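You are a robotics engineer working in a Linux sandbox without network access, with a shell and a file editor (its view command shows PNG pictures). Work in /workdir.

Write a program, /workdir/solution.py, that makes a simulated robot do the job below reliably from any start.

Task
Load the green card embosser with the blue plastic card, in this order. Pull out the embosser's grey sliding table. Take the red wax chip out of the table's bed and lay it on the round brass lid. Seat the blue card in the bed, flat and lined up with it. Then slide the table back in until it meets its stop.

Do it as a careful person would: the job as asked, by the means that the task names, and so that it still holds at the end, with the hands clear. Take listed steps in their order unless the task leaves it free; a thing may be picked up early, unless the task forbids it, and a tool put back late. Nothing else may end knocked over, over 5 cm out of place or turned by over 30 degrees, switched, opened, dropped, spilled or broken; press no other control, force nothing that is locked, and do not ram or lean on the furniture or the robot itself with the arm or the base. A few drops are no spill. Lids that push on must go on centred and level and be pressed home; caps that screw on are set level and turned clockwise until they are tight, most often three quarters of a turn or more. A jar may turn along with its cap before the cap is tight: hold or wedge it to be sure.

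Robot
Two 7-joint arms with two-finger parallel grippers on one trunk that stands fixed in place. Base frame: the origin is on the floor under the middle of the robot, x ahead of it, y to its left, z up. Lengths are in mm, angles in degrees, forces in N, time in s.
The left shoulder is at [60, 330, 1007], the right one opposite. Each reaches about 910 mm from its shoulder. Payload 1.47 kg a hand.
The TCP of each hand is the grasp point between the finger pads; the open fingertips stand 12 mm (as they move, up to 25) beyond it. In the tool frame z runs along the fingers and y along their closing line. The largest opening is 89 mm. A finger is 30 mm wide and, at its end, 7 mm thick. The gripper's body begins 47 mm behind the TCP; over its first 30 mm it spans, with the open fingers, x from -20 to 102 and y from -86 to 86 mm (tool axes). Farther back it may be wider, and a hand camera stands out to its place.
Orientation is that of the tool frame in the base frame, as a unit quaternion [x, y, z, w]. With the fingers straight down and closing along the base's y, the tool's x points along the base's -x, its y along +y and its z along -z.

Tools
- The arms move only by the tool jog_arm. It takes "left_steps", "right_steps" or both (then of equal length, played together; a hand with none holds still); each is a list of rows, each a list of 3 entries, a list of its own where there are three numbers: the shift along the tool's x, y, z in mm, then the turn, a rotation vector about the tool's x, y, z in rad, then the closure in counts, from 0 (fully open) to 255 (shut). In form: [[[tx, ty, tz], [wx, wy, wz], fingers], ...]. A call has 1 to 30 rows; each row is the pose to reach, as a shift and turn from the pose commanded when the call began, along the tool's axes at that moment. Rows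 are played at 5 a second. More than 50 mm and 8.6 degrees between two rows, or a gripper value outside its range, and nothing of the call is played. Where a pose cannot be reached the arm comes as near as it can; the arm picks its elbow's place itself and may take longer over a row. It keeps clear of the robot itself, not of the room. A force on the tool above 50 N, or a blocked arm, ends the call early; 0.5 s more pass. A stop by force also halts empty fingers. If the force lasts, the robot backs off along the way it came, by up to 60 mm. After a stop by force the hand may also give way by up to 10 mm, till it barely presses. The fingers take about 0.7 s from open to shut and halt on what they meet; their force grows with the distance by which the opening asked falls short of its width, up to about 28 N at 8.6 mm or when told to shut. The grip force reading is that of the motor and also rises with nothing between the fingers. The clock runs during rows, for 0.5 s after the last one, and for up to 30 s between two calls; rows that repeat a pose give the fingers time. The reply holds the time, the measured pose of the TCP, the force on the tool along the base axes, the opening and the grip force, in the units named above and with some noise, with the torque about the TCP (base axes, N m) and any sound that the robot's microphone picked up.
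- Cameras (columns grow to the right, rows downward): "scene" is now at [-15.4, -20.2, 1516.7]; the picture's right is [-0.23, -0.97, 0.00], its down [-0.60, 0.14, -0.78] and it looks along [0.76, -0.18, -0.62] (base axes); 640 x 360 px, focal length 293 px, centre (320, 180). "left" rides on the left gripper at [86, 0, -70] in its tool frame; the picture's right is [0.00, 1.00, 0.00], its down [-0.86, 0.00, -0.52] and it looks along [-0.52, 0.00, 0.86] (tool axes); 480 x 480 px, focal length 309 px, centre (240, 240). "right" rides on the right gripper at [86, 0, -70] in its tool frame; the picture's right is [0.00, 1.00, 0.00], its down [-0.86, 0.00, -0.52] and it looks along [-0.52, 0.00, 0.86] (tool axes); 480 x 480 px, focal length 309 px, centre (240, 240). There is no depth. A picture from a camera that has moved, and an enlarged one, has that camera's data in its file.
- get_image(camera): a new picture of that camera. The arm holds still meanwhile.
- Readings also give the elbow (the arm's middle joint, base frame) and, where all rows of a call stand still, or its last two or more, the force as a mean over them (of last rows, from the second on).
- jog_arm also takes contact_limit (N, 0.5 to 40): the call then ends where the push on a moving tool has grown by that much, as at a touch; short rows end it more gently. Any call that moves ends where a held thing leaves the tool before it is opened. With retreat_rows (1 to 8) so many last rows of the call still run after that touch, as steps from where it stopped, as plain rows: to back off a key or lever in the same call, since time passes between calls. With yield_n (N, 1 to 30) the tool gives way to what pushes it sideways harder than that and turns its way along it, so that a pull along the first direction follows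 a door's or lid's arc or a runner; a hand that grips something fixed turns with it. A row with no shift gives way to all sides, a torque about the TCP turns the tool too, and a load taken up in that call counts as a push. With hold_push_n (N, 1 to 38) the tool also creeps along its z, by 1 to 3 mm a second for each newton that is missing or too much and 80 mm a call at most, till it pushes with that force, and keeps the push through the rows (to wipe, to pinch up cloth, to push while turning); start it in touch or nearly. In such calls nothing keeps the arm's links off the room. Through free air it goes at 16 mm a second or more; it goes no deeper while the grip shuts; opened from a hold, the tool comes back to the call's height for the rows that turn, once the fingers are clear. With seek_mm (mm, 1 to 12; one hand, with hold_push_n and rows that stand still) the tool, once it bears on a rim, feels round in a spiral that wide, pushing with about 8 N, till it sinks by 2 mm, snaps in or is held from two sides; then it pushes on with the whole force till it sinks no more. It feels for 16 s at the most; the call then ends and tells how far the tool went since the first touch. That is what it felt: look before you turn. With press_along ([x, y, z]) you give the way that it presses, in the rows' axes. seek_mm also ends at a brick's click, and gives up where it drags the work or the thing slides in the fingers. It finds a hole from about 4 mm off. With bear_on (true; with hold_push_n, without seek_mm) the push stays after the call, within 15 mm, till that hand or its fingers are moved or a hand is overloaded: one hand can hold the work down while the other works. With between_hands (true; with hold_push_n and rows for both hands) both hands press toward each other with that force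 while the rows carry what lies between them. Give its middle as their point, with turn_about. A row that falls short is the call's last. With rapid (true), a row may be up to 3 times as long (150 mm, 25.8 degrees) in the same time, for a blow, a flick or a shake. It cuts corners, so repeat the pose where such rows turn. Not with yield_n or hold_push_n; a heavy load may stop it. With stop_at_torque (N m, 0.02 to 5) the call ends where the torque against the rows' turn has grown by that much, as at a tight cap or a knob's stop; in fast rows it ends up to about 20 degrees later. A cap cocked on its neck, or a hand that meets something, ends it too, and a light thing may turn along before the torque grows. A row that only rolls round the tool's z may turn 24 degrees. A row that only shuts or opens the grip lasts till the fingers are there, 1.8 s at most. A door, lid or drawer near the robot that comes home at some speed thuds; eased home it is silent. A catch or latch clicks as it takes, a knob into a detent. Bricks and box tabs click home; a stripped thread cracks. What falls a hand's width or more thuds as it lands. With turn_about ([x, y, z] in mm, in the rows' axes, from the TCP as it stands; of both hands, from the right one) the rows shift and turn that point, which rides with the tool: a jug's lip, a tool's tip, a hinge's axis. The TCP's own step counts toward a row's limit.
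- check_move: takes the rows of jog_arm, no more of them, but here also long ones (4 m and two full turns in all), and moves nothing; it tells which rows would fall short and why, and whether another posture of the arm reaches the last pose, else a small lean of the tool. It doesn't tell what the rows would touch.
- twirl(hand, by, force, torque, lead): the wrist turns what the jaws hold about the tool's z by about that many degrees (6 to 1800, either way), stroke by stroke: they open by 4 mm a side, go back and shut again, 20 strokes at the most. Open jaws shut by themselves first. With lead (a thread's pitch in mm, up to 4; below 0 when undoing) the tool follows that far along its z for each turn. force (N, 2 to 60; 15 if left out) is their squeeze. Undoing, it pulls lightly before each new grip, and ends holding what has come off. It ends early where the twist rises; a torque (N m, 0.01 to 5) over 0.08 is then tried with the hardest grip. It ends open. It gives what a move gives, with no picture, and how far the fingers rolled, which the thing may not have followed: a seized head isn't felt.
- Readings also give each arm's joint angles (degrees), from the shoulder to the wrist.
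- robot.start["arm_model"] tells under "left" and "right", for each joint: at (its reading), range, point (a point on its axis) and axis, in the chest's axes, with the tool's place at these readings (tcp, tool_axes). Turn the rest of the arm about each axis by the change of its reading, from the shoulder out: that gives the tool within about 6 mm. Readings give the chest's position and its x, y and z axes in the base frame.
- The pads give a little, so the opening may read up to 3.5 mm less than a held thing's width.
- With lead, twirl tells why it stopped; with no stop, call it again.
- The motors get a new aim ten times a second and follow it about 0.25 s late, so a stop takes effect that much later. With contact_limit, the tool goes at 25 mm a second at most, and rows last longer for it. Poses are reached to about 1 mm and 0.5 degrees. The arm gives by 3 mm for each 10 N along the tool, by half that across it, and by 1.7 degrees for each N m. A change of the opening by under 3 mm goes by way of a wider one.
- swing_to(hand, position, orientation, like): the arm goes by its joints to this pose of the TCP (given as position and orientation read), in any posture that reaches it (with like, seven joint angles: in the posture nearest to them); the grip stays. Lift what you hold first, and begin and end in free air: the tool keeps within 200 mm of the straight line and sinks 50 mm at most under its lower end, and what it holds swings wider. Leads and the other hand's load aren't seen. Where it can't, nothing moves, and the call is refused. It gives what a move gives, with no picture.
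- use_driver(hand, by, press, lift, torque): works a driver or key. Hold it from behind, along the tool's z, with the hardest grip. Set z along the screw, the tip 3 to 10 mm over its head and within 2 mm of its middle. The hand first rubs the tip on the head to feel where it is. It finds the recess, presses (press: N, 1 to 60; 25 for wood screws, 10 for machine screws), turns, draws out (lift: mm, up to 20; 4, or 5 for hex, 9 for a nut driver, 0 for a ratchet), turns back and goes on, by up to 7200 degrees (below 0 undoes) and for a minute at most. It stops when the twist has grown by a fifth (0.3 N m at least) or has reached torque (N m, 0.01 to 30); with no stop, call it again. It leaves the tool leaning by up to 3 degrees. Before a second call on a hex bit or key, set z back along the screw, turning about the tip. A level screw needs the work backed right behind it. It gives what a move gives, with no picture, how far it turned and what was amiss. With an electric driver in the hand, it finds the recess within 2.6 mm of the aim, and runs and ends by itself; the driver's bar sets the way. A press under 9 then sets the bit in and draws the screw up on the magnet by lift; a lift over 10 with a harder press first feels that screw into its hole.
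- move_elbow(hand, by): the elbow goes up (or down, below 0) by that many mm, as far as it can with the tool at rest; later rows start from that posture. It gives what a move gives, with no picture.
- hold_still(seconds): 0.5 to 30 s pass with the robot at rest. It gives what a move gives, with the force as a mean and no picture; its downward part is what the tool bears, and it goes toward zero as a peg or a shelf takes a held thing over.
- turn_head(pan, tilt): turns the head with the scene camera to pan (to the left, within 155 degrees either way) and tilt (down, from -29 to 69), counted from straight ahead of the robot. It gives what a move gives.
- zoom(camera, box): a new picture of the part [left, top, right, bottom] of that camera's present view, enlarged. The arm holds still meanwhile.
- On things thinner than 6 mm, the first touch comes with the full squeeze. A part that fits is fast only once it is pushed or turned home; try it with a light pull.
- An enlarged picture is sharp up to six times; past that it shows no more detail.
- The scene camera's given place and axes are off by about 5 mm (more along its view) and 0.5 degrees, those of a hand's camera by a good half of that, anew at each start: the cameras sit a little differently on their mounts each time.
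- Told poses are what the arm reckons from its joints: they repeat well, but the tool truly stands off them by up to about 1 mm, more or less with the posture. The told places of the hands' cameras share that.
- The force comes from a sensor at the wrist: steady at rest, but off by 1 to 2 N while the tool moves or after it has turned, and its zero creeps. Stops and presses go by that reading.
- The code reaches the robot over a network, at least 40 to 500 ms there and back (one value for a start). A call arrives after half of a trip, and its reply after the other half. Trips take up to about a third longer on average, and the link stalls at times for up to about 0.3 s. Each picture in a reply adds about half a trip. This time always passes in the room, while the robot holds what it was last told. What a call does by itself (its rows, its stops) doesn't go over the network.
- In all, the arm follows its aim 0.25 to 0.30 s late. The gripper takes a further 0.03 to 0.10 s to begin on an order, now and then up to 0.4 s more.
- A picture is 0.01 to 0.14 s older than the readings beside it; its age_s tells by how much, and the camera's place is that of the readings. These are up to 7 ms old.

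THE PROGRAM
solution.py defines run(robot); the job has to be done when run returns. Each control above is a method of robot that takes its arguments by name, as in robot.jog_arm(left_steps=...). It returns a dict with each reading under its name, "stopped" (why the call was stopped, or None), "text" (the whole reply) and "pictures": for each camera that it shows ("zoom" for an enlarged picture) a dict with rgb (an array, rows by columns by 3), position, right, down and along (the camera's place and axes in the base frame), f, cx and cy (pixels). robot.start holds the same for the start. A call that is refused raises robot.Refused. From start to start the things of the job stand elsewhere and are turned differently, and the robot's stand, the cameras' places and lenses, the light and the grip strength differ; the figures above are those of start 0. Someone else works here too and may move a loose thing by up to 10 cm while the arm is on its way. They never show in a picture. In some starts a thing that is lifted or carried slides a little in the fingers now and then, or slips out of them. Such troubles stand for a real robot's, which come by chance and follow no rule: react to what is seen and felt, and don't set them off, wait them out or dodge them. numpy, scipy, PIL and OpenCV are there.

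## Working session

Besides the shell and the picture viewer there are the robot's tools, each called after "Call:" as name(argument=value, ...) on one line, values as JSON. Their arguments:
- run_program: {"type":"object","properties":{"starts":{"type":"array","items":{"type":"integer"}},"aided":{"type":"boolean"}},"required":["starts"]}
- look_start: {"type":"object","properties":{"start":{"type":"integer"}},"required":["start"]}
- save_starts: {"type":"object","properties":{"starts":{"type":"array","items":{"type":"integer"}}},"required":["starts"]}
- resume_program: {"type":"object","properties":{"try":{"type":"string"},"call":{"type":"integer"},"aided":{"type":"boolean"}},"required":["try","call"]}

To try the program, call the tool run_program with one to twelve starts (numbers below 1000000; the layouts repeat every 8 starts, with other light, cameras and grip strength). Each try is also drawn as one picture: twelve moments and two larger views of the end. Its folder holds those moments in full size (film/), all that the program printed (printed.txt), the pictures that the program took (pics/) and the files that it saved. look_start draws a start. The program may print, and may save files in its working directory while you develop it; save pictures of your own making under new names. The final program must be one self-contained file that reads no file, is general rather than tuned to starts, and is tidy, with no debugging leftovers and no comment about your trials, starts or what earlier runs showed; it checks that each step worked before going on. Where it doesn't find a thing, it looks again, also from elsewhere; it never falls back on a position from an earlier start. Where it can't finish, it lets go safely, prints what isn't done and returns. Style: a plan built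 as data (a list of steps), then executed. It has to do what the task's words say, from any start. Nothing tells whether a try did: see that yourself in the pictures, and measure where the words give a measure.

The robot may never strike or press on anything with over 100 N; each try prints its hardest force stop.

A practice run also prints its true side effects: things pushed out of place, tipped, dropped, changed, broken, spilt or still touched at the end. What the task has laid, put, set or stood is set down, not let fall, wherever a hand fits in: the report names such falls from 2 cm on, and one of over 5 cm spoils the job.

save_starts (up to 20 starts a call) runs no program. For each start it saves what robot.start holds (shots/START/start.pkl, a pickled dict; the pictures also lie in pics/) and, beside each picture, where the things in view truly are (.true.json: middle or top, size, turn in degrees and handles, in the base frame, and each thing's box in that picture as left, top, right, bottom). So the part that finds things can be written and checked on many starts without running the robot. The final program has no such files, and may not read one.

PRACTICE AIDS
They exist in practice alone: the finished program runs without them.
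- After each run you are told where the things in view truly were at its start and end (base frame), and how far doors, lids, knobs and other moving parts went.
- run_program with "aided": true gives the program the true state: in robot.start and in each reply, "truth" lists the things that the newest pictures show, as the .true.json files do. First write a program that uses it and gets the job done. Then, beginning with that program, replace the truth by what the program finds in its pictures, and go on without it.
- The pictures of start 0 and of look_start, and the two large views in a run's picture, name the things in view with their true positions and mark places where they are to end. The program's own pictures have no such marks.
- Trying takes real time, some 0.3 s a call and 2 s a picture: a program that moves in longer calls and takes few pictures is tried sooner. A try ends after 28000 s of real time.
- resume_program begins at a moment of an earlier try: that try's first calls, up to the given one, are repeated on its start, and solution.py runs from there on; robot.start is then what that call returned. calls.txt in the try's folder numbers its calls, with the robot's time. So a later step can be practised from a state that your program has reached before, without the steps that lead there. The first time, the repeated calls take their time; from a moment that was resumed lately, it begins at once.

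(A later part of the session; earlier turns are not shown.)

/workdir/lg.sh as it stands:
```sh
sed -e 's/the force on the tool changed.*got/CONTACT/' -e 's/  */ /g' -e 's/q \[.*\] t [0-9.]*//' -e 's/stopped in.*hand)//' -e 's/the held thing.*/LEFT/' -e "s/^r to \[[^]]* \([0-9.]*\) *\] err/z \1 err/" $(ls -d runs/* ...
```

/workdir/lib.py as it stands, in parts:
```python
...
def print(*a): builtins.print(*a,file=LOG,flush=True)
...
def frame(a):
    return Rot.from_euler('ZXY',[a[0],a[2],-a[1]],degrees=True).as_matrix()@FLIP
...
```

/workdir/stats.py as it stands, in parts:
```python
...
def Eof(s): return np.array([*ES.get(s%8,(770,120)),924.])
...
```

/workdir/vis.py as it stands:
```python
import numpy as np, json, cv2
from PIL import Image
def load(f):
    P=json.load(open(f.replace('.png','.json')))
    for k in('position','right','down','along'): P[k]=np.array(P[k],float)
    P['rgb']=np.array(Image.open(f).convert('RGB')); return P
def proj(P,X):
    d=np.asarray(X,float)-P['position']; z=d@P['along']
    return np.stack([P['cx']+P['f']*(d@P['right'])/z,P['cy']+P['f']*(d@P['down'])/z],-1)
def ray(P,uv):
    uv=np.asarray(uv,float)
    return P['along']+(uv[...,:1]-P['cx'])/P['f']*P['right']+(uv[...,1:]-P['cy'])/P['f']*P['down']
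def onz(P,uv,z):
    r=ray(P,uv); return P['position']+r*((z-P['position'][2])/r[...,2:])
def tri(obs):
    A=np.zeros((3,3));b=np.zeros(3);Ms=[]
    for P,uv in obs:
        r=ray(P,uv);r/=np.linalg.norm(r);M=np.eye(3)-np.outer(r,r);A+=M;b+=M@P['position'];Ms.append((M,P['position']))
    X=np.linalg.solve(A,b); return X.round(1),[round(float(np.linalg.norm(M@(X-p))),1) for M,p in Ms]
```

```bash
cd /workdir; bash lg.sh | sed -n '/== lean/,$p' | awk '/==/{n=0} {n++; if(n==1||n==2||(n>=5&&n<=8)||n==11) print}' | cut -c1-130
```

```text
== lean 0 6 50
 TRUE {'centre': [598.0, -134.0, 900.0], 'yaw': 0.0, 'tilt': 0}
z 916. err [-0.2 -0.5 5.1] [-0.3 0.1 -0.2] F [0.2, -0.1, 0.4] T [0.02, 0.05, 0.01] w 59.1 0.1  : CONTACT 
z 921.1 err [ 1.2 -0.1 -0.4] [-0. -0.3 0.1] F [0.9, -0.3, 4.6] T [0.11, 0.1, -0.01] w 59.6 0.7  
z 920.7 err [0. 0. 0.] [ 0. 0. -0.] F [1.0, -0.3, 4.6] T [0.11, 0.11, 0.0] w 59.6 1.2  
z 920.7 err [-0.3 1.5 2.1] [ 0.2 -0.2 0. ] F [-0.1, 0.8, 7.1] T [0.05, 0.07, 0.0] w 50.7 2.6  
 TRUE {'centre': [598.0, -135.0, 900.0], 'yaw': 0.0, 'tilt': 0}
== lean 0 3 46
 TRUE {'centre': [599.0, -134.0, 900.0], 'yaw': 0.0, 'tilt': 0}
z 916. err [-0.4 0.8 5. ] [ 0.3 0. -0.1] F [0.0, 0.1, 0.4] T [-0.02, 0.01, 0.01] w 58.8 0.1  : CONTACT 
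z  err [ 0.1 0.1 -0.2] [-0. 0. -0.] F [-0.9, 0.0, 3.2] T [-0.13, 0.05, -0.03] w 59.1 0.4  
z 920.8 err [0. 0. 0.] [-0. 0. -0.] F [-0.9, 0.0, 3.2] T [-0.13, 0.06, -0.02] w 59.1 0.8  
z 920.8 err [ 1.4 -0.6 2.8] [-0.3 -0.3 0.2] F [-0.7, -0.8, 7.0] T [-0.08, 0.11, -0.03] w 46.5 1.1  
 TRUE {'centre': [597.0, -134.0, 900.0], 'yaw': 0.0, 'tilt': 0}
== lean 10 6 50
 TRUE {'centre': [598.0, -135.0, 900.0], 'yaw': 0.0, 'tilt': 0}
z 918.3 err [-0.2 -0.3 4.9] [-0.1 -0.2 -0.1] F [-0.2, 0.2, 0.3] T [-0.03, -0.04, -0.02] w 59.1 0.0  : CONTACT 
z 923.2 err [ 0.9 0.4 -0.3] [-0. 0. -0.] F [-3.0, -1.2, 5.7] T [-0.02, 0.11, 0.0] w 59.6 1.2  
z 922.9 err [0. 0. 0.] [-0. 0. -0.] F [-3.1, -1.1, 5.7] T [-0.03, 0.09, 0.0] w 59.6 1.1  
z 922.9 err [0.4 0.6 1.5] [ 0.1 -0.2 0.5] F [-2.1, -0.3, 7.0] T [-0.03, 0.08, 0.0] w 52.9 5.8  
 TRUE {'centre': [597.0, -135.0, 908.0], 'yaw': 0.0, 'tilt': 0}
== lean 20 6 50
 TRUE {'centre': [598.0, -134.0, 900.0], 'yaw': 0.0, 'tilt': 0}
z 919.9 err [ 0.1 -0.1 4.8] [ 0.1 -0. -0.1] F [0.2, -0.1, 0.4] T [-0.02, 0.03, -0.01] w 59.1 0.2  : CONTACT 
z 924.7 err [ 0.2 0.4 -0.2] [-0.1 -0.1 -0.2] F [-2.3, -1.1, 5.8] T [-0.1, 0.11, -0.04] w 59.6 1.7  
z 924.5 err [0. 0. 0.] [-0. 0. 0.] F [-2.4, -1.1, 5.8] T [-0.09, 0.1, -0.03] w 59.6 1.5  
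z 924.5 err [0.6 0.4 1.5] [-0.1 -0.1 -0. ] F [-1.9, -0.9, 7.2] T [-0.09, 0.1, -0.03] w 52.9 6.5  
 TRUE {'centre': [597.0, -134.0, 908.0], 'yaw': 0.0, 'tilt': 0}
== lean 35 6 51
 TRUE {'centre': [598.0, -134.0, 900.0], 'yaw': 0.0, 'tilt': 0}
z 920.8 err [ 0.3 -0.5 4.8] [-0.2 -0.2 -0.4] F [-0.1, 0.1, 0.6] T [0.01, -0.04, -0.02] w 59.1 0.4  : CONTACT 
z 925.6 err [ 0.2 0.3 -0.3] [ 0.1 -0.2 0. ] F [-2.3, -1.2, 5.9] T [-0.01, 0.02, 0.0] w 59.6 1.6  
z 925.3 err [0. 0.1 0. ] [-0. 0. -0.] F [-2.3, -1.2, 5.9] T [0.0, 0.01, -0.01] w 59.6 1.6  
z 925.3 err [0. 0.5 1.3] [ 0.1 -0.1 0.1] F [-2.0, 0.1, 7.1] T [-0.09, 0.03, -0.07] w 53.2 4.5  
 TRUE {'centre': [599.0, -134.0, 909.0], 'yaw': 0.0, 'tilt': 0}
== lean 35 12 48
 TRUE {'centre': [597.0, -134.0, 900.0], 'yaw': 0.0, 'tilt': 0}
z 920.8 err [-0. 0.5 5. ] [ 0.2 -0. 0.1] F [-0.2, -0.3, 0.5] T [-0.01, -0.05, 0.01] w 58.8 0.0  : CONTACT 
z 925.8 err [ 0.1 0.2 -0.5] [-0. -0.4 0.1] F [-4.4, -1.6, 12.3] T [-0.2, 0.07, -0.08] w 59.9 3.8  
z 925.3 err [0.1 0. 0. ] [-0. 0. -0.] F [-4.3, -1.7, 12.2] T [-0.18, 0.08, -0.08] w 59.9 3.7  
z 925.3 err [ 0.8 -0.8 1.3] [-0.2 0.1 -0.4] F [-4.9, -3.9, 14.2] T [-0.16, 0.1, 0.04] w 52.4 8.7  
 TRUE {'centre': [597.0, -136.0, 900.0], 'yaw': 1.0, 'tilt': 0}
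== lean 35 3 52
 TRUE {'centre': [598.0, -136.0, 900.0], 'yaw': 1.0, 'tilt': 0}
z 920.8 err [0.4 0.4 4.9] [-0.1 -0.2 0.2] F [0.3, -0.2, 0.5] T [0.05, 0.0, 0.01] w 58.5 0.1  : CONTACT 
z 925.7 err [ 0.1 0.1 -0.1] [ 0.1 -0.1 0.1] F [-0.5, -0.7, 3.0] T [0.06, 0.01, 0.02] w 58.5 0.2  
z 925.6 err [0. 0. 0.] [-0. -0. 0.] F [-0.4, -0.8, 3.1] T [0.07, 0.03, 0.02] w 58.5 0.2  
z 925.6 err [ 0.1 -0.2 1. ] [0.1 0.3 0.1] F [-1.3, -0.8, 5.0] T [-0.01, 0.04, 0.0] w 52.9 1.9  
 TRUE {'centre': [598.0, -135.0, 911.0], 'yaw': 0.0, 'tilt': 1}
== lean 45 8 50
 TRUE {'centre': [599.0, -135.0, 900.0], 'yaw': 1.0, 'tilt': 0}
z 920.5 err [ 0.2 -0. 4.6] [-0.1 -0.3 0.3] F [0.1, -0.1, 0.3] T [0.02, -0.02, -0.01] w 58.8 0.0  : CONTACT 
z 925.1 err [ 0. 0.4 -0.2] [ 0. -0.4 -0.1] F [-2.8, -1.3, 7.8] T [-0.11, 0.02, -0.04] w 59.6 1.4  
z 924.9 err [0. 0. 0.] [-0. 0. -0.] F [-2.9, -1.4, 7.8] T [-0.09, 0.01, -0.03] w 59.1 1.8  
z 924.9 err [-0.4 3.2 1.2] [-0. 0.2 0.4] F [-2.6, 1.5, 8.1] T [0.14, 0.04, 0.07] w 53.2 6.3  
 TRUE {'centre': [600.0, -138.0, 908.0], 'yaw': 0.0, 'tilt': 0}
```

```bash
mkdir -p /workdir/src; cd /workdir; cat > src/a_model.py <<'E'
"""Load the card embosser: table out, wax chip onto the lid, card into the bed, table in.

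Lengths are in mm, angles in degrees and forces in N. A hand's pose is the array
[x, y, z, heading, lean, tilt]: the place of its TCP, the bearing of its camera's side, how far
the fingers lean toward that bearing, and how far their closing line is tilted out of the level.
The "toe" is the point between the lower corners of the fingertips of a leaning hand.
"""
from collections import namedtuple
from functools import lru_cache
from itertools import product

import cv2
import numpy as np
from scipy.ndimage import gaussian_filter1d, map_coordinates
from scipy.optimize import least_squares
from scipy.spatial.transform import Rotation

UP = np.array([0.0, 0.0, 1.0])


class Setback(Exception):
    """An attempt at a step went wrong; the step may be tried again."""


# ---------------------------------------------------------------- geometry

def unit(v):
    return v / np.linalg.norm(v, axis=-1, keepdims=True)


def wrap(angle, period=360.0):
    return (angle + period / 2) % period - period / 2


def bearing(v):
    return np.degrees(np.arctan2(v[1], v[0]))


def turn(axes, angles):
    return Rotation.from_euler(axes, angles, degrees=True).as_matrix()


class Frame:
    """A place and an orientation in the base frame."""

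    def __init__(self, origin, axes=None):
        self.origin = np.array(origin, float)
        self.axes = np.eye(3) if axes is None else axes

    def to_base(self, points):
        return np.asarray(points, float) @ self.axes.T + self.origin

    def to_local(self, points):
        return (np.asarray(points, float) - self.origin) @ self.axes

    def moved(self, change):
        """This frame, shifted along and turned about its own axes."""
        spin = Rotation.from_rotvec(change[3:], degrees=True).as_matrix()
        return Frame(self.to_base(change[:3]), self.axes @ spin)

    @property
    def yaw(self):
        return bearing(self.axes[:, 0])

    @property
    def slope(self):
        return np.degrees(np.arccos(min(1.0, abs(self.axes[2, 2]))))


def box(x, y, z, rounding=0.0):
    """An upright block from its ranges: middle, half size, radius of its upright edges, yaw."""
    spans = np.array([x, y, z], float)
    return np.r_[spans.mean(1), np.ptp(spans, axis=1) / 2, rounding, 0.0]


def disc(x, y, radius, z):
    return box((x - radius, x + radius), (y - radius, y + radius), z, radius)


def mirrored(*blocks):
    return [block * [1, side, 1, 1, 1, 1, 1, 1] for block in blocks for side in (1, -1)]


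def corners(block):
    return block[:3] + block[3:6] * np.array(list(product((-1, 1), repeat=3)))


def placed(blocks, frame):
    blocks = np.array(blocks)
    blocks[:, :3] = frame.to_base(blocks[:, :3])
    blocks[:, 7] = frame.yaw
    return blocks


def side_gaps(points, blocks):
    """Level distance of each point from each block's footprint, below zero inside it."""
    dx, dy = (points[:, None, k] - blocks[:, k] for k in (0, 1))
    cos, sin = np.cos(np.radians(blocks[:, 7])), np.sin(np.radians(blocks[:, 7]))
    a = np.abs(dx * cos + dy * sin) - blocks[:, 3] + blocks[:, 6]
    b = np.abs(dy * cos - dx * sin) - blocks[:, 4] + blocks[:, 6]
    return corner_gap(a, b) - blocks[:, 6]


def corner_gap(a, b):
    return np.hypot(np.maximum(a, 0), np.maximum(b, 0)) + np.minimum(np.maximum(a, b), 0)


def gaps(points, blocks):
    """Distance of each point from the nearest block."""
    above = np.abs(points[:, None, 2] - blocks[:, 2]) - blocks[:, 5]
    return corner_gap(side_gaps(points, blocks), above).min(1)


def loop(points):
    """The edges of a closed outline."""
    return np.stack([points, np.roll(points, -1, 0)], 1)


# ---------------------------------------------------------------- the things

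# The embosser's frame lies on the middle of the bed with the table shut; x points into it.
TRAVEL = 95.0
COUNTER_Z, PLATE_Z, RIM_Z = -24.0, -18.5, 3.0
PLATE_FRONT, PLATE_BACK, PLATE_SIDE = -70.0, 126.0, 94.0
BED_HALF, RIM_HALF = np.array([42.0, 54.0]), np.array([48.5, 60.5])
BAR, BAR_RADIUS, BAR_HALF = np.array([-77.0, 0.0, 2.0]), 6.0, 45.0
BASE_BLOCKS = [box((PLATE_FRONT, PLATE_BACK), (-PLATE_SIDE, PLATE_SIDE), (COUNTER_Z, PLATE_Z)),
               *mirrored(box((-64, 57), (63, 71), (PLATE_Z, -7)), disc(-58, 82, 8, (PLATE_Z, -11)))]
PRESS_BLOCKS = [box((55, 125), (-28, 28), (PLATE_Z, 175)), box((-31, 60), (-30, 30), (98, 170)),
                disc(0, 0, 12, (54, 100)), disc(0, 0, 21, (35, 54)),
                box((-8, 32), (-55, -30), (138, 230)), box((-37, 8), (-60, -26), (230, 326))]
TABLE_BLOCKS = [box((-49, 49), (-61, 61), (-17, 0)), box((-49, -42), (-61, 61), (0, RIM_Z)),
                box((42, 49), (-61, 61), (0, RIM_Z)), box((-82, -72), (-45, 45), (-3, 7)),
                *mirrored(box((-49, 49), (54, 61), (0, RIM_Z)), box((-72, -49), (17.5, 27), (-10, 4)))]

CARD_LENGTH, CARD_WIDTH, CARD_THICK = 85.6, 54.0, 0.8
CARD_CORNERS = np.array([[1, 1, 0], [-1, 1, 0], [-1, -1, 0], [1, -1, 0]]) * [CARD_LENGTH / 2, CARD_WIDTH / 2, 0]
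CHIP_HEIGHT, CHIP_WIDTH, CHIP_FACE = 13.0, 18.1, 34.5
CHIP_CORNERS = np.array([[x, y, z] for x, y in ((15.3, 0), (0, 10.8), (-15.3, 0), (0, -10.8))
                         for z in (-6.3, 6.3)])
LID_RADIUS, LID_HEIGHT = 39.0, 11.0
CORK_RADIUS, CORK_HEIGHT = 16.0, 24.0


# ---------------------------------------------------------------- the hand

FULL_OPEN = 89.0
FINGERS_DOWN = np.diag([1.0, -1.0, -1.0])


def tip_length(width):
    """How far the fingertips stand beyond the TCP; their links swing them out as they close."""
    return np.sqrt(55.0 ** 2 - (width / 2 - 9.0) ** 2) - 30.0


def tool_axes(angles):
    heading, lean, tilt = angles
    return turn("ZXY", [heading, tilt, -lean]) @ FINGERS_DOWN


def tool_angles(axes):
    heading, tilt, back = Rotation.from_matrix(axes @ FINGERS_DOWN).as_euler("ZXY", degrees=True)
    return np.array([heading, -back, tilt])


def tool_frame(pose):
    return Frame(pose[:3], tool_axes(pose[3:]))


def toe_pose(point, angles, width):
    """The pose that has its toe at this point."""
    return np.r_[point - tool_axes(angles) @ [-15.0, 0.0, tip_length(width)], angles]


def shifted(pose, shift):
    return np.r_[pose[:3] + shift, pose[3:]]


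def finger_blocks(width):
    """Fingertips, fingers, links and knuckles in the tool's frame."""
    y, z = width / 2, tip_length(width)
    knuckle_y, knuckle_z = (np.interp(width, (0, 54, 89), at) for at in ((53, 76, 86), (-40, -53, -70)))
    return mirrored(box((-15, 15), (y, y + 7), (z - 10, z)),
                    box((-15, 15), (y, y + 13), (z - 38, z - 10)),
                    box((-15, 15), (y, y + 24), (z - 65, z - 38)),
                    box((-7, 7), (y + 10, knuckle_y), (knuckle_z - 14, knuckle_z + 18)))


WRIST_BLOCKS = [box((-27, 27), (-52, 52), (-85, -50)), box((-37, 37), (-52, 52), (-145, -85)),
                box((-58, -34), (-16, 16), (-120, -82)), box((74, 108), (-13, 13), (-95, -62)),
                box((35, 75), (-7, 7), (-135, -90)), box((-42, 42), (-42, 42), (-290, -145))]


@lru_cache(maxsize=None)
def hand_skin(width):
    """Points on the hand's surface, and the room that each is to keep."""
    points, room = [], []
    for k, block in enumerate(finger_blocks(width) + WRIST_BLOCKS):
        pitch, margin = (5.0, 0.8) if k < 2 else (10.0, 1.0) if k < 4 else (17.0, 5.0)
        grid = np.array(list(product(*(np.linspace(-1, 1, int(2 * half / pitch) + 2) for half in block[3:6]))))
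        skin = block[:3] + block[3:6] * grid[np.abs(grid).max(1) == 1]
        points.append(skin)
        room.append(np.full(len(skin), margin))
    return np.vstack(points), np.concatenate(room)


E
cat > src/b_vision.py <<'E'
# ---------------------------------------------------------------- seeing

class View:
    """A picture with its camera. `free` marks the pixels that nothing known stands in front of."""

    def __init__(self, picture, mount=(0.0,) * 6):
        axes = np.array([picture["right"], picture["down"], picture["along"]], float).T
        self.camera = Frame(picture["position"], axes).moved(np.array(mount))
        self.focal = picture["f"]
        self.centre = np.array([picture["cx"], picture["cy"]]) - 0.5
        self.rgb = cv2.GaussianBlur(np.asarray(picture["rgb"], np.float32), (0, 0), 0.7)
        self.free = np.zeros(self.rgb.shape[:2], np.uint8)
        self.free[3:-3, 3:-3] = 1

    def project(self, points, camera=None):
        seen = (camera or self.camera).to_local(points)
        return seen[..., :2] / np.maximum(seen[..., 2:], 1.0) * self.focal + self.centre

    def at_height(self, pixels, z):
        """Where the rays through these pixels meet the level z."""
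        flat = (np.asarray(pixels, float) - self.centre) / self.focal
        rays = flat @ self.camera.axes[:, :2].T + self.camera.axes[:, 2]
        return self.camera.origin + rays * (z - self.camera.origin[2]) / np.minimum(rays[..., 2:], -1e-3)

    def scale(self, point):
        """Pixels to the millimetre at this point."""
        return self.focal / max(self.camera.to_local(point)[2], 1.0)

    def hide(self, blocks, frame):
        for block in blocks:
            points = frame.to_base(corners(block))
            if self.camera.to_local(points)[:, 2].min() > 5:
                hull = cv2.convexHull(np.round(self.project(points)).astype(np.int32))
                cv2.fillConvexPoly(self.free, hull, 0)

    def shows(self, points):
        return sample(self.free, self.project(points), order=0) > 0

    def darkness(self):
        return -np.sqrt(self.rgb.mean(2))

    def colour(self, weights):
        """A mix of red, green and blue, as a share of the brightness."""
        return self.rgb @ np.array(weights, np.float32) / (self.rgb.sum(2) + 30)


def sample(image, pixels, order=1):
    return map_coordinates(image, [pixels[..., 1], pixels[..., 0]], order=order, mode="nearest")


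def along(edges, count=8):
    share = (np.arange(count)[:, None] + 0.5) / count
    return (edges[:, :1] * (1 - share) + edges[:, 1:] * share).reshape(-1, edges.shape[-1])


def edge_samples(lines, count=8):
    """Points on lines in a picture, and the normals that point to the lines' right."""
    way = unit(lines[:, 1] - lines[:, 0] + 1e-9)
    return along(lines, count), np.repeat(way[:, ::-1] * [-1, 1], count, 0)


def contrast(view, image, lines, reach):
    """How much higher the image is to the left of the lines than to their right."""
    points, normals = edge_samples(lines)
    step = sample(image, points - reach * normals) - sample(image, points + reach * normals)
    return np.mean(np.clip(step, -2, 2) * sample(view.free, points, order=0))


def fit_edges(view, image, draw, slack, scale, spans, least_step):
    """Fit a model to the edges at which `image` falls from left to right.

    draw(change) gives the model's lines in the picture, slack the expected size of each change
    and spans the distances to search over, one for each round. Returns the change, the share of
    the visible outline that lies on an edge, and the share of the outline that is visible.
    """
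    change = np.zeros(len(slack))
    for span in spans:
        points, normals = edge_samples(draw(change))
        offsets = np.arange(-span * scale - 2, span * scale + 2.01, 0.25)
        probes = points[:, None] + offsets[:, None] * normals[:, None]
        fall = -12 * gaussian_filter1d(sample(image, probes), 3, order=1, mode="nearest")
        fall *= sample(view.free, probes, order=0)
        best = (fall * (1 - 0.4 * (offsets / offsets[-1]) ** 2)).argmax(1)
        rows = np.arange(len(best))
        visible = sample(view.free, points, order=0) > 0
        found = visible & (fall[rows, best] > least_step)

        def misses(trial):
            return ((along(draw(trial)) - probes[rows, best]) * normals).sum(1) * found / scale

        change = least_squares(lambda trial: np.r_[misses(trial), 0.3 * trial / slack], change,
                               loss="cauchy", f_scale=span / 4, max_nfev=15).x
    close = found & (np.abs(misses(change)) < 0.6 + 0.6 / scale)
    return change, close.sum() / max(visible.sum(), 1), visible.mean()


def blobs(mask, least):
    """The convex outlines of a mask's patches, the largest first."""
    mask = cv2.morphologyEx(mask.astype(np.uint8), cv2.MORPH_OPEN, np.ones((3, 3), np.uint8))
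    found = cv2.findContours(mask, cv2.RETR_EXTERNAL, cv2.CHAIN_APPROX_NONE)[0]
    found = sorted((c for c in found if cv2.contourArea(c) > least), key=cv2.contourArea, reverse=True)
    return [cv2.convexHull(c)[:, 0].astype(np.float32) for c in found[:12]]


def fit_outline(view, hull, shape, guess, slack):
    """Fit a convex shape to a patch's outline. Returns its frame and the mean miss in mm."""
    angles = np.linspace(0, 2 * np.pi, 32, endpoint=False)
    ways = np.c_[np.cos(angles), np.sin(angles)]
    extent = hull @ ways.T
    cut = sample(cv2.erode(view.free, np.ones((7, 7), np.uint8)), hull[extent.argmax(0)], order=0) == 0
    scale = view.scale(guess.origin)

    def pose(change):
        spin = Rotation.from_rotvec(change[3:] * slack[3:], degrees=True).as_matrix()
        return Frame(guess.origin + change[:3] * slack[:3], spin @ guess.axes)

    def misses(change):
        over = ((view.project(pose(change).to_base(shape)) @ ways.T).max(0) - extent.max(0) - 0.5) / scale
        return np.where(cut & (over > 0), 0.02 * over, over)

    change = least_squares(lambda trial: np.r_[np.arcsinh(misses(trial)), trial], np.zeros(6), max_nfev=25).x
    return pose(change), np.abs(misses(change)).mean()


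def finger_edges(width):
    """The fingertips' outline as the hand's camera sees it, with the finger to the left."""
    y, z = width / 2, tip_length(width)
    edges = np.array([[(-FP[0], y, z - 28), (-FP[0], y, z - 5)],
                      [(-10, y, z - FP[1]), (10, y, z - FP[1])],
                      [(15, y + 3, z - FP[2]), (15, y + 5.5, z - FP[2])],
                      [(15, y + FP[3], z - 3), (15, y + FP[3], z - 12)]])
    return np.vstack([edges * [1, -1, 1], edges[:, ::-1]])


FP = [15., 1., 0., 6.5]


def find_mount(view, tool, width):
    """How the hand's camera sits off its told place, from where it sees the fingertips."""
    edges, dark = tool.to_base(finger_edges(width)), view.darkness()

    def draw(change):
        return view.project(edges, view.camera.moved(change))

    steps = np.arange(-10.0, 10.1, 2)
    trials = [np.r_[x, y, 1.5 * z, 0, 0, 0] for x, y, z in product(steps, repeat=3)]
    start = max(trials, key=lambda trial: contrast(view, dark, draw(trial), 5))
    change, match, _ = fit_edges(view, dark, lambda trial: draw(start + trial), np.array([9, 9, 9, 0.05, 0.05, 0.5]),
                                 view.scale(tool.origin), (3, 1.5, 0.8), 0.7)
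    return start + change if match > 0.8 else None


def embosser_guesses(view):
    """Rough frames of things that are green where the embosser is, the likeliest first."""
    green = np.clip(np.minimum(view.colour((-1, 1, 0)), view.colour((0, 1, -1))) / 0.02, -0.5, 1)
    green[view.rgb.max(2) > 1.1 * np.median(view.rgb.max(2))] = -0.5
    inside = [(x, y, PLATE_Z) for x in range(-35, 101, 15) for y in (-82, 82)]
    inside += [(x, y, PLATE_Z) for x in (85, 110) for y in (-62, -45, 45, 62)]
    inside += [(x, y, 170) for x in range(-15, 106, 30) for y in (-15, 15)]
    outside = [(x, y, 0) for x in (-30, 0, 30) for y in (-45, -30, 30, 45)]
    outside += [(x, y, COUNTER_Z) for x in range(-60, 121, 30) for y in (-108, 108)]
    outside += [(-92, y, COUNTER_Z) for y in range(-90, 91, 30)]
    outside += [(x, y, 150) for x in (-15, 30, 75) for y in (-55, 55)]
    marks = np.array(inside + outside, float)
    weights = np.r_[np.full(len(inside), 1 / len(inside)), np.full(len(outside), -1 / len(outside))]

    def score(trials):
        points = marks @ turn("z", trials[:, 3:]).transpose(0, 2, 1) + trials[:, None, :3]
        return sample(green, view.project(points)) @ weights

    rng = np.random.default_rng(0)
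    pixels = np.argwhere(green > 0.6)[:, ::-1]
    if not len(pixels):
        return []
    count = 30000
    spots = view.at_height(rng.choice(pixels, count), rng.uniform(650, 1150, (count, 1)))
    yaws = rng.uniform(-50, 50, (count, 1))
    trials = np.c_[spots - np.einsum("nij,nj->ni", turn("z", yaws), rng.choice(marks[:20], count)), yaws]
    trials = trials[np.abs(np.hypot(trials[:, 0], trials[:, 1]) - 750) < 400]
    trials = trials[np.argsort(-score(trials))] if len(trials) else trials
    guesses = []
    while len(trials) >= 2 and len(guesses) < 4:
        apart = np.linalg.norm(view.project(trials[:, :3]) - view.project(trials[0, :3]), axis=1)
        near = apart < 120 * view.scale(trials[0, :3])
        best, trials = trials[near][:30], trials[~near]
        for jitter in 10 * 0.8 ** np.arange(12):
            a, b, c = (rng.choice(best, 400) for _ in range(3))
            pool = np.vstack([best, a + 0.7 * (b - c) + rng.normal(0, jitter, a.shape) * [1, 1, 1, 0.5]])
            best = pool[np.argsort(-score(pool))[:30]]
        guesses.append((score(best[:1])[0], Frame(best[0, :3], turn("z", best[0, 3]))))
    return [frame for merit, frame in sorted(guesses, key=lambda guess: -guess[0]) if merit > 0.5]


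def plate_edges(eye):
    """The base plate's outline seen from `eye`, in the embosser's frame, the plate to the left."""
    front = COUNTER_Z if eye[0] < PLATE_FRONT else PLATE_Z
    edges = []
    for side in (1, -1):
        y, z = side * PLATE_SIDE, COUNTER_Z if side * eye[1] > PLATE_SIDE else PLATE_Z
        half = [[(PLATE_BACK, side * 45, PLATE_Z), (PLATE_BACK, side * 72, PLATE_Z)],
                [(120, y, z), (60, y, z)], [(60, y, z), (0, y, z)], [(0, y, z), (-64, y, z)],
                [(PLATE_FRONT, side * 90, front), (PLATE_FRONT, side * 70, front)]]
        edges += [edge[::side] for edge in half]
    return np.array(edges, float)


def table_edges(eye, slide):
    """Edges of the table's handle and rim in the embosser's frame, the darker side to the left."""
    bar, across = BAR - [slide, 0, 0], np.array([0.0, 1.0, 0.0])
    far = unit(np.cross(across, eye - bar)) * BAR_RADIUS
    back = np.array([RIM_HALF[0] - slide, 0, RIM_Z])
    runs = [(bar - far, 43, 0), (bar - far, 0, -43), (bar + far, -43, -29), (bar + far, 29, 43),
            (back, 55, 28), (back, -28, -55)]
    return np.array([(point + a * across, point + b * across) for point, a, b in runs])


def fit_embosser(view, guess, spans):
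    """The embosser's frame and how far its table is out, or None if the picture disagrees."""
    dark, scale = view.darkness(), view.scale(guess.origin)
    eye = guess.to_local(view.camera.origin)

    def frame_at(change):
        return guess.moved(np.r_[change[:3], 0, 0, change[3]])

    def draw(change, edges):
        return view.project(frame_at(change).to_base(edges))

    plate = plate_edges(eye)
    rough = fit_edges(view, dark, lambda trial: draw(trial, plate), np.array([3, 3, 3, 1]) * spans[0],
                      scale, spans, 0.7)[0]
    slide = max(np.arange(-3.0, TRAVEL + 4),
                key=lambda out: contrast(view, dark, draw(rough, table_edges(eye, out)), 1 + scale))
    change, match, seen = fit_edges(
        view, dark, lambda trial: draw(rough + trial[:4], np.vstack([plate, table_edges(eye, slide + trial[4])])),
        np.full(5, 10.0), scale, spans[-1:], 0.5)
    return (frame_at(rough + change[:4]), slide + change[4]) if match > 0.62 and seen > 0.5 else None


def refine_card(view, guess, spans):
    """The frame of the card's upper face from its edges, and the share of them that was found."""
    blue = view.rgb[..., 2] - view.rgb[..., 0]
    outline = loop(np.stack([CARD_CORNERS, loop(CARD_CORNERS).mean(1)], 1).reshape(-1, 3))
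    change, match, seen = fit_edges(view, blue, lambda trial: view.project(guess.moved(trial).to_base(outline)),
                                    np.full(6, 10.0), view.scale(guess.origin), spans, 6.0)
    return guess.moved(change), match * seen


def find_card(view, counter):
    """The card's frame, lying flat or leaning on something over this counter, or None."""
    blue = view.colour((-1, 0, 1)) * (view.colour((-0.45, 1, -0.55)) > 0) * view.free
    best, best_match = None, 0.55
    for level in (0.08, 0.05, 0.11):
        for hull in blobs(blue > level, 150):
            flat = view.at_height(hull, counter + 15)[:, :2].astype(np.float32)
            middle, size, yaw = cv2.minAreaRect(flat)
            if not (45 < max(size) < 150 and 20 < min(size) < 90):
                continue
            axes = turn("z", yaw if size[0] > size[1] else yaw + 90)
            fits = [fit_outline(view, hull, CARD_CORNERS, Frame([*middle, counter + 15], axes @ turn("xy", tip)),
                                np.array([100, 100, 20, 40, 40, 100]))
                    for tip in ((0, 0), (30, 0), (-30, 0), (0, 25), (0, -25))]
            for rough, miss in sorted(fits, key=lambda fit: fit[1])[:3]:
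                card, match = refine_card(view, rough, (4, 2, 1))
                heights = card.to_base(CARD_CORNERS)[:, 2] - counter
                leeway = 0.04 * np.linalg.norm(card.origin - view.camera.origin)
                match -= 0.001 * card.slope + 0.02 * miss
                if match > best_match and -leeway < heights.min() < 35 + leeway:
                    best, best_match = card, match
        if best_match > 0.85:
            break
    return best


def find_chip(view, ground):
    """The chip's frame, flat or on its side, or None. ground(view, pixel) tells what it lies on."""
    red = view.colour((1, -2, 1)) * (view.colour((1, 0, -1)) > 0.12) * view.free
    best, best_miss = None, 1.3
    for hull in blobs(red > 0.3, 40) + blobs(red > 0.2, 40):
        middle = (hull.min(0) + hull.max(0)) / 2
        floor = ground(view, middle)
        if not 120 < cv2.contourArea(hull) / view.scale(view.at_height(middle, floor)) ** 2 < 1100:
            continue
        rests = [(CHIP_HEIGHT, turn("z", yaw)) for yaw in range(0, 180, 45)]
        rests += [(CHIP_WIDTH, turn("ZXZ", [yaw, 90, CHIP_FACE])) for yaw in range(0, 360, 60)]
        for height, axes in rests:
            guess = Frame(view.at_height(middle, floor + height / 2), axes)
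            chip, miss = fit_outline(view, hull, CHIP_CORNERS, guess, np.array([50, 50, 1, 1, 1, 200]))
            miss += 0.15 * (height == CHIP_WIDTH)
            if miss < best_miss:
                best, best_miss = chip, miss
    return best


def find_lid(view, counter):
    """The middle of the lid's top, or None: a brass-coloured circle of the lid's size."""
    top, pitch = counter + LID_HEIGHT, 1.5
    rows, columns = view.free.shape
    middle = view.at_height((columns / 2, rows / 2), top)
    steps = np.arange(-400, 400, pitch)
    grid = middle + np.stack(np.meshgrid(steps, steps, [0.0]), -1)[:, :, 0]
    pixels = view.project(grid).astype(np.float32)
    plan = cv2.GaussianBlur(np.log(cv2.remap(view.rgb, pixels, None, cv2.INTER_LINEAR) + 10), (0, 0), 0.8)
    free = cv2.erode(cv2.remap(view.free, pixels, None, cv2.INTER_NEAREST), np.ones((5, 5), np.uint8))
    slope = (cv2.Sobel(plan, -1, 1, 0) + 1j * cv2.Sobel(plan, -1, 0, 1)) / 8
    grain = (slope ** 2).sum(2) / ((np.abs(slope) ** 2).sum(2) + 0.03 ** 2) * free

    near = np.arange(-30, 31) * pitch
    offsets = near + 1j * near[:, None]
    ring = np.exp(-((np.abs(offsets) - LID_RADIUS) / 1.5) ** 2)
    face = np.abs(offsets) < LID_RADIUS - 4

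    def mean(image, weights, total):
        return cv2.filter2D(image.astype(np.float32), -1, (weights / total.sum()).astype(np.float32))

    radial = ring * np.exp(2j * np.angle(offsets))
    seen = mean(free, ring, ring)
    roundness = (mean(grain.real, radial.real, ring) + mean(grain.imag, radial.imag, ring)) / np.maximum(seen, 0.55)
    red, green, blue = plan.transpose(2, 0, 1)
    brass = (green - blue > 0.2) & (red > green - 0.03) & (red - green < 0.6) & (free > 0)
    roundness[mean(brass, face, face) < 0.55 * mean(free, face, face)] = 0
    best = np.unravel_index(roundness.argmax(), roundness.shape)
    return Frame(grid[best]) if roundness[best] > 0.5 else None


E
cat > t1.py <<'E'
import glob,re,pickle,time,sys
from vis import load
from stats import Eof
exec(open('src/a_model.py').read()+open('src/b_vision.py').read())
np.set_printoptions(precision=1,suppress=True,linewidth=200)
P0=pickle.load(open('shots/0/start.pkl','rb'))
cs=[]
for s in range(36):
    d=pickle.load(open(f'shots/{s}/start.pkl','rb'))
    for h in('left','right'):
        T=Frame(d[h+'_position'],Rotation.from_quat(d[h+'_orientation']).as_matrix()); c=View(d['pictures'][h]).camera
        cs.append(np.r_[T.to_local(c.origin),Rotation.from_matrix(T.axes.T@c.axes).as_rotvec()])
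cm=np.mean(cs,0); CR=Rotation.from_rotvec(cm[3:]).as_matrix()
def tool_of(P):
    c=View(P).camera; A=c.axes@CR.T; return Frame(c.origin-A@cm[:3],A)
def hv(f,m,w,E):
    P=load(f); v=View(P,m); v.hide(finger_blocks(w)+WRIST_BLOCKS[:1],tool_of(P)); v.hide(PRESS_BLOCKS,Frame(E)); return v
if __name__=='__main__':
  print(cm.round(4).tolist(),np.std(cs,0).round(4).tolist())
  cams=pickle.load(open('cams.pkl','rb'))
  if len(sys.argv)>1: FP[:]=map(float,sys.argv[1:])
  for r in sorted(glob.glob('runs/00[56]*')):
    s=int(re.search(r'start(\d+)',r).group(1));E=Eof(s); fs=sorted(glob.glob(r+'/pics/*.png'))
    zs=[i for i,f in enumerate(fs) if 'zoom' in f]
    print('==',r)
    for zi,sl,kind in[(1,0,'e'),(2,95,'e'),(4,0,'card')]:
        P=load(fs[zs[zi]-1]); m=find_mount(View(P),tool_of(P),88.8)
        if m is None: print('no mount'); continue
        o=[]
        for f in fs[zs[zi]-1:zs[zi]+1]:
            v=hv(f,m,88.8,E)
            if kind=='e':
                x=fit_embosser(v,Frame(E+[5,-4,6],turn('z',2)),(12,6,3,1.5)); o+=[x and np.r_[x[0].origin-E,x[0].yaw,x[1]]]
            else:
                x=find_card(v,900); o+=[x and np.r_[x.origin-E-[-110,-250,.8],wrap(x.yaw,180),x.slope]]
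        print(kind,m[[0,1,2,5]],*o)
E
time python3 t1.py
```

```text
[86.2399, 0.0382, -69.5026, -0.4259, -0.4259, 1.5285] [0.5551, 0.4292, 0.5645, 0.0013, 0.0012, 0.001]
== runs/005_start0
no mount
e [-3.7 -0.2 -4.9 -0.1] [ 1.1 -0.5  0.6  0.1 95.2] None
no mount
== runs/005_start2
no mount
no mount
card [-0.9 -4.6  1.3 -0.2] [ 0.6  0.8 -1.2  0.1  0.3] [ 0.6  0.8 -1.2  0.2  0.2]
== runs/006_start1
no mount
e [ 2.4  3.1 -0.3 -0.1] [ 1.1 -0.4 -0.4 -0.1 95.2] None
card [ 2.4  3.  -1.9 -0.1] [ 0.3 -0.1 -0.1 -0.   0.4] [ 0.4 -0.1 -0.3  0.   0.2]
== runs/006_start3
no mount
no mount
card [ 0.7 -2.4 -5.9 -0.2] [ 1.3 -0.7 -3.6 -0.1  0.3] [ 1.3 -0.7 -3.8 -0.   0.3]
== runs/006_start5
no mount
no mount
no mount
== runs/006_start6
no mount
e [ 0.4 -3.3  1.1 -0.1] [ 0.  -0.6  0.1 -0.1 95. ] None
no mount
== runs/006_start7
no mount
no mount
no mount
== runs/006_start8
no mount
no mount
card [ 0.5 -1.1 -0.8  0. ] [ 0.   0.5 -0.4  0.   1. ] [-0.   0.6 -0.9  0.   0.3]
real	0m6.412s
user	0m5.958s
sys	0m0.363s
```

```bash
cd /workdir && ls && cat src/a_model.py
```

```text
cal.py
cams.pkl
ex1.py
ex2.py
lg.sh
lib.py
mont.py
pics
runs
shots
solution.py
src
start0
stats.py
summ.py
t1.py
vis.py
"""Load the card embosser: table out, wax chip onto the lid, card into the bed, table in.

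Lengths are in mm, angles in degrees and forces in N. A hand's pose is the array
[x, y, z, heading, lean, tilt]: the place of its TCP, the bearing of its camera's side, how far
the fingers lean toward that bearing, and how far their closing line is tilted out of the level.
The "toe" is the point between the lower corners of the fingertips of a leaning hand.
"""
from collections import namedtuple
from functools import lru_cache
from itertools import product

import cv2
import numpy as np
from scipy.ndimage import gaussian_filter1d, map_coordinates
from scipy.optimize import least_squares
from scipy.spatial.transform import Rotation

UP = np.array([0.0, 0.0, 1.0])


class Setback(Exception):
    """An attempt at a step went wrong; the step may be tried again."""


# ---------------------------------------------------------------- geometry

def unit(v):
    return v / np.linalg.norm(v, axis=-1, keepdims=True)


def wrap(angle, period=360.0):
    return (angle + period / 2) % period - period / 2


def bearing(v):
    return np.degrees(np.arctan2(v[1], v[0]))


def turn(axes, angles):
    return Rotation.from_euler(axes, angles, degrees=True).as_matrix()


class Frame:
    """A place and an orientation in the base frame."""

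    def __init__(self, origin, axes=None):
        self.origin = np.array(origin, float)
        self.axes = np.eye(3) if axes is None else axes

    def to_base(self, points):
        return np.asarray(points, float) @ self.axes.T + self.origin

    def to_local(self, points):
        return (np.asarray(points, float) - self.origin) @ self.axes

    def moved(self, change):
        """This frame, shifted along and turned about its own axes."""
        spin = Rotation.from_rotvec(change[3:], degrees=True).as_matrix()
        return Frame(self.to_base(change[:3]), self.axes @ spin)

    @property
    def yaw(self):
        return bearing(self.axes[:, 0])

    @property
    def slope(self):
        return np.degrees(np.arccos(min(1.0, abs(self.axes[2, 2]))))


def box(x, y, z, rounding=0.0):
    """An upright block from its ranges: middle, half size, radius of its upright edges, yaw."""
    spans = np.array([x, y, z], float)
    return np.r_[spans.mean(1), np.ptp(spans, axis=1) / 2, rounding, 0.0]


def disc(x, y, radius, z):
    return box((x - radius, x + radius), (y - radius, y + radius), z, radius)


def mirrored(*blocks):
    return [block * [1, side, 1, 1, 1, 1, 1, 1] for block in blocks for side in (1, -1)]


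def corners(block):
    return block[:3] + block[3:6] * np.array(list(product((-1, 1), repeat=3)))


def placed(blocks, frame):
    blocks = np.array(blocks)
    blocks[:, :3] = frame.to_base(blocks[:, :3])
    blocks[:, 7] = frame.yaw
    return blocks


def side_gaps(points, blocks):
    """Level distance of each point from each block's footprint, below zero inside it."""
    dx, dy = (points[:, None, k] - blocks[:, k] for k in (0, 1))
    cos, sin = np.cos(np.radians(blocks[:, 7])), np.sin(np.radians(blocks[:, 7]))
    a = np.abs(dx * cos + dy * sin) - blocks[:, 3] + blocks[:, 6]
    b = np.abs(dy * cos - dx * sin) - blocks[:, 4] + blocks[:, 6]
    return corner_gap(a, b) - blocks[:, 6]


def corner_gap(a, b):
    return np.hypot(np.maximum(a, 0), np.maximum(b, 0)) + np.minimum(np.maximum(a, b), 0)


def gaps(points, blocks):
    """Distance of each point from the nearest block."""
    above = np.abs(points[:, None, 2] - blocks[:, 2]) - blocks[:, 5]
    return corner_gap(side_gaps(points, blocks), above).min(1)


def loop(points):
    """The edges of a closed outline."""
    return np.stack([points, np.roll(points, -1, 0)], 1)


# ---------------------------------------------------------------- the things

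# The embosser's frame lies on the middle of the bed with the table shut; x points into it.
TRAVEL = 95.0
COUNTER_Z, PLATE_Z, RIM_Z = -24.0, -18.5, 3.0
PLATE_FRONT, PLATE_BACK, PLATE_SIDE = -70.0, 126.0, 94.0
BED_HALF, RIM_HALF = np.array([42.0, 54.0]), np.array([48.5, 60.5])
BAR, BAR_RADIUS, BAR_HALF = np.array([-77.0, 0.0, 2.0]), 6.0, 45.0
BASE_BLOCKS = [box((PLATE_FRONT, PLATE_BACK), (-PLATE_SIDE, PLATE_SIDE), (COUNTER_Z, PLATE_Z)),
               *mirrored(box((-64, 57), (63, 71), (PLATE_Z, -7)), disc(-58, 82, 8, (PLATE_Z, -11)))]
PRESS_BLOCKS = [box((55, 125), (-28, 28), (PLATE_Z, 175)), box((-31, 60), (-30, 30), (98, 170)),
                disc(0, 0, 12, (54, 100)), disc(0, 0, 21, (35, 54)),
                box((-8, 32), (-55, -30), (138, 230)), box((-37, 8), (-60, -26), (230, 326))]
TABLE_BLOCKS = [box((-49, 49), (-61, 61), (-17, 0)), box((-49, -42), (-61, 61), (0, RIM_Z)),
                box((42, 49), (-61, 61), (0, RIM_Z)), box((-82, -72), (-45, 45), (-3, 7)),
                *mirrored(box((-49, 49), (54, 61), (0, RIM_Z)), box((-72, -49), (17.5, 27), (-10, 4)))]

CARD_LENGTH, CARD_WIDTH, CARD_THICK = 85.6, 54.0, 0.8
CARD_CORNERS = np.array([[1, 1, 0], [-1, 1, 0], [-1, -1, 0], [1, -1, 0]]) * [CARD_LENGTH / 2, CARD_WIDTH / 2, 0]
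CHIP_HEIGHT, CHIP_WIDTH, CHIP_FACE = 13.0, 18.1, 34.5
CHIP_CORNERS = np.array([[x, y, z] for x, y in ((15.3, 0), (0, 10.8), (-15.3, 0), (0, -10.8))
                         for z in (-6.3, 6.3)])
LID_RADIUS, LID_HEIGHT = 39.0, 11.0
CORK_RADIUS, CORK_HEIGHT = 16.0, 24.0


# ---------------------------------------------------------------- the hand

FULL_OPEN = 89.0
FINGERS_DOWN = np.diag([1.0, -1.0, -1.0])


def tip_length(width):
    """How far the fingertips stand beyond the TCP; their links swing them out as they close."""
    return np.sqrt(55.0 ** 2 - (width / 2 - 9.0) ** 2) - 30.0


def tool_axes(angles):
    heading, lean, tilt = angles
    return turn("ZXY", [heading, tilt, -lean]) @ FINGERS_DOWN


def tool_angles(axes):
    heading, tilt, back = Rotation.from_matrix(axes @ FINGERS_DOWN).as_euler("ZXY", degrees=True)
    return np.array([heading, -back, tilt])


def tool_frame(pose):
    return Frame(pose[:3], tool_axes(pose[3:]))


def toe_pose(point, angles, width):
    """The pose that has its toe at this point."""
    return np.r_[point - tool_axes(angles) @ [-15.0, 0.0, tip_length(width)], angles]


def shifted(pose, shift):
    return np.r_[pose[:3] + shift, pose[3:]]


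def finger_blocks(width):
    """Fingertips, fingers, links and knuckles in the tool's frame."""
    y, z = width / 2, tip_length(width)
    knuckle_y, knuckle_z = (np.interp(width, (0, 54, 89), at) for at in ((53, 76, 86), (-40, -53, -70)))
    return mirrored(box((-15, 15), (y, y + 7), (z - 10, z)),
                    box((-15, 15), (y, y + 13), (z - 38, z - 10)),
                    box((-15, 15), (y, y + 24), (z - 65, z - 38)),
                    box((-7, 7), (y + 10, knuckle_y), (knuckle_z - 14, knuckle_z + 18)))


WRIST_BLOCKS = [box((-27, 27), (-52, 52), (-85, -50)), box((-37, 37), (-52, 52), (-145, -85)),
                box((-58, -34), (-16, 16), (-120, -82)), box((74, 108), (-13, 13), (-95, -62)),
                box((35, 75), (-7, 7), (-135, -90)), box((-42, 42), (-42, 42), (-290, -145))]


@lru_cache(maxsize=None)
def hand_skin(width):
    """Points on the hand's surface, and the room that each is to keep."""
    points, room = [], []
    for k, block in enumerate(finger_blocks(width) + WRIST_BLOCKS):
        pitch, margin = (5.0, 0.8) if k < 2 else (10.0, 1.0) if k < 4 else (17.0, 5.0)
        grid = np.array(list(product(*(np.linspace(-1, 1, int(2 * half / pitch) + 2) for half in block[3:6]))))
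        skin = block[:3] + block[3:6] * grid[np.abs(grid).max(1) == 1]
        points.append(skin)
        room.append(np.full(len(skin), margin))
    return np.vstack(points), np.concatenate(room)
```

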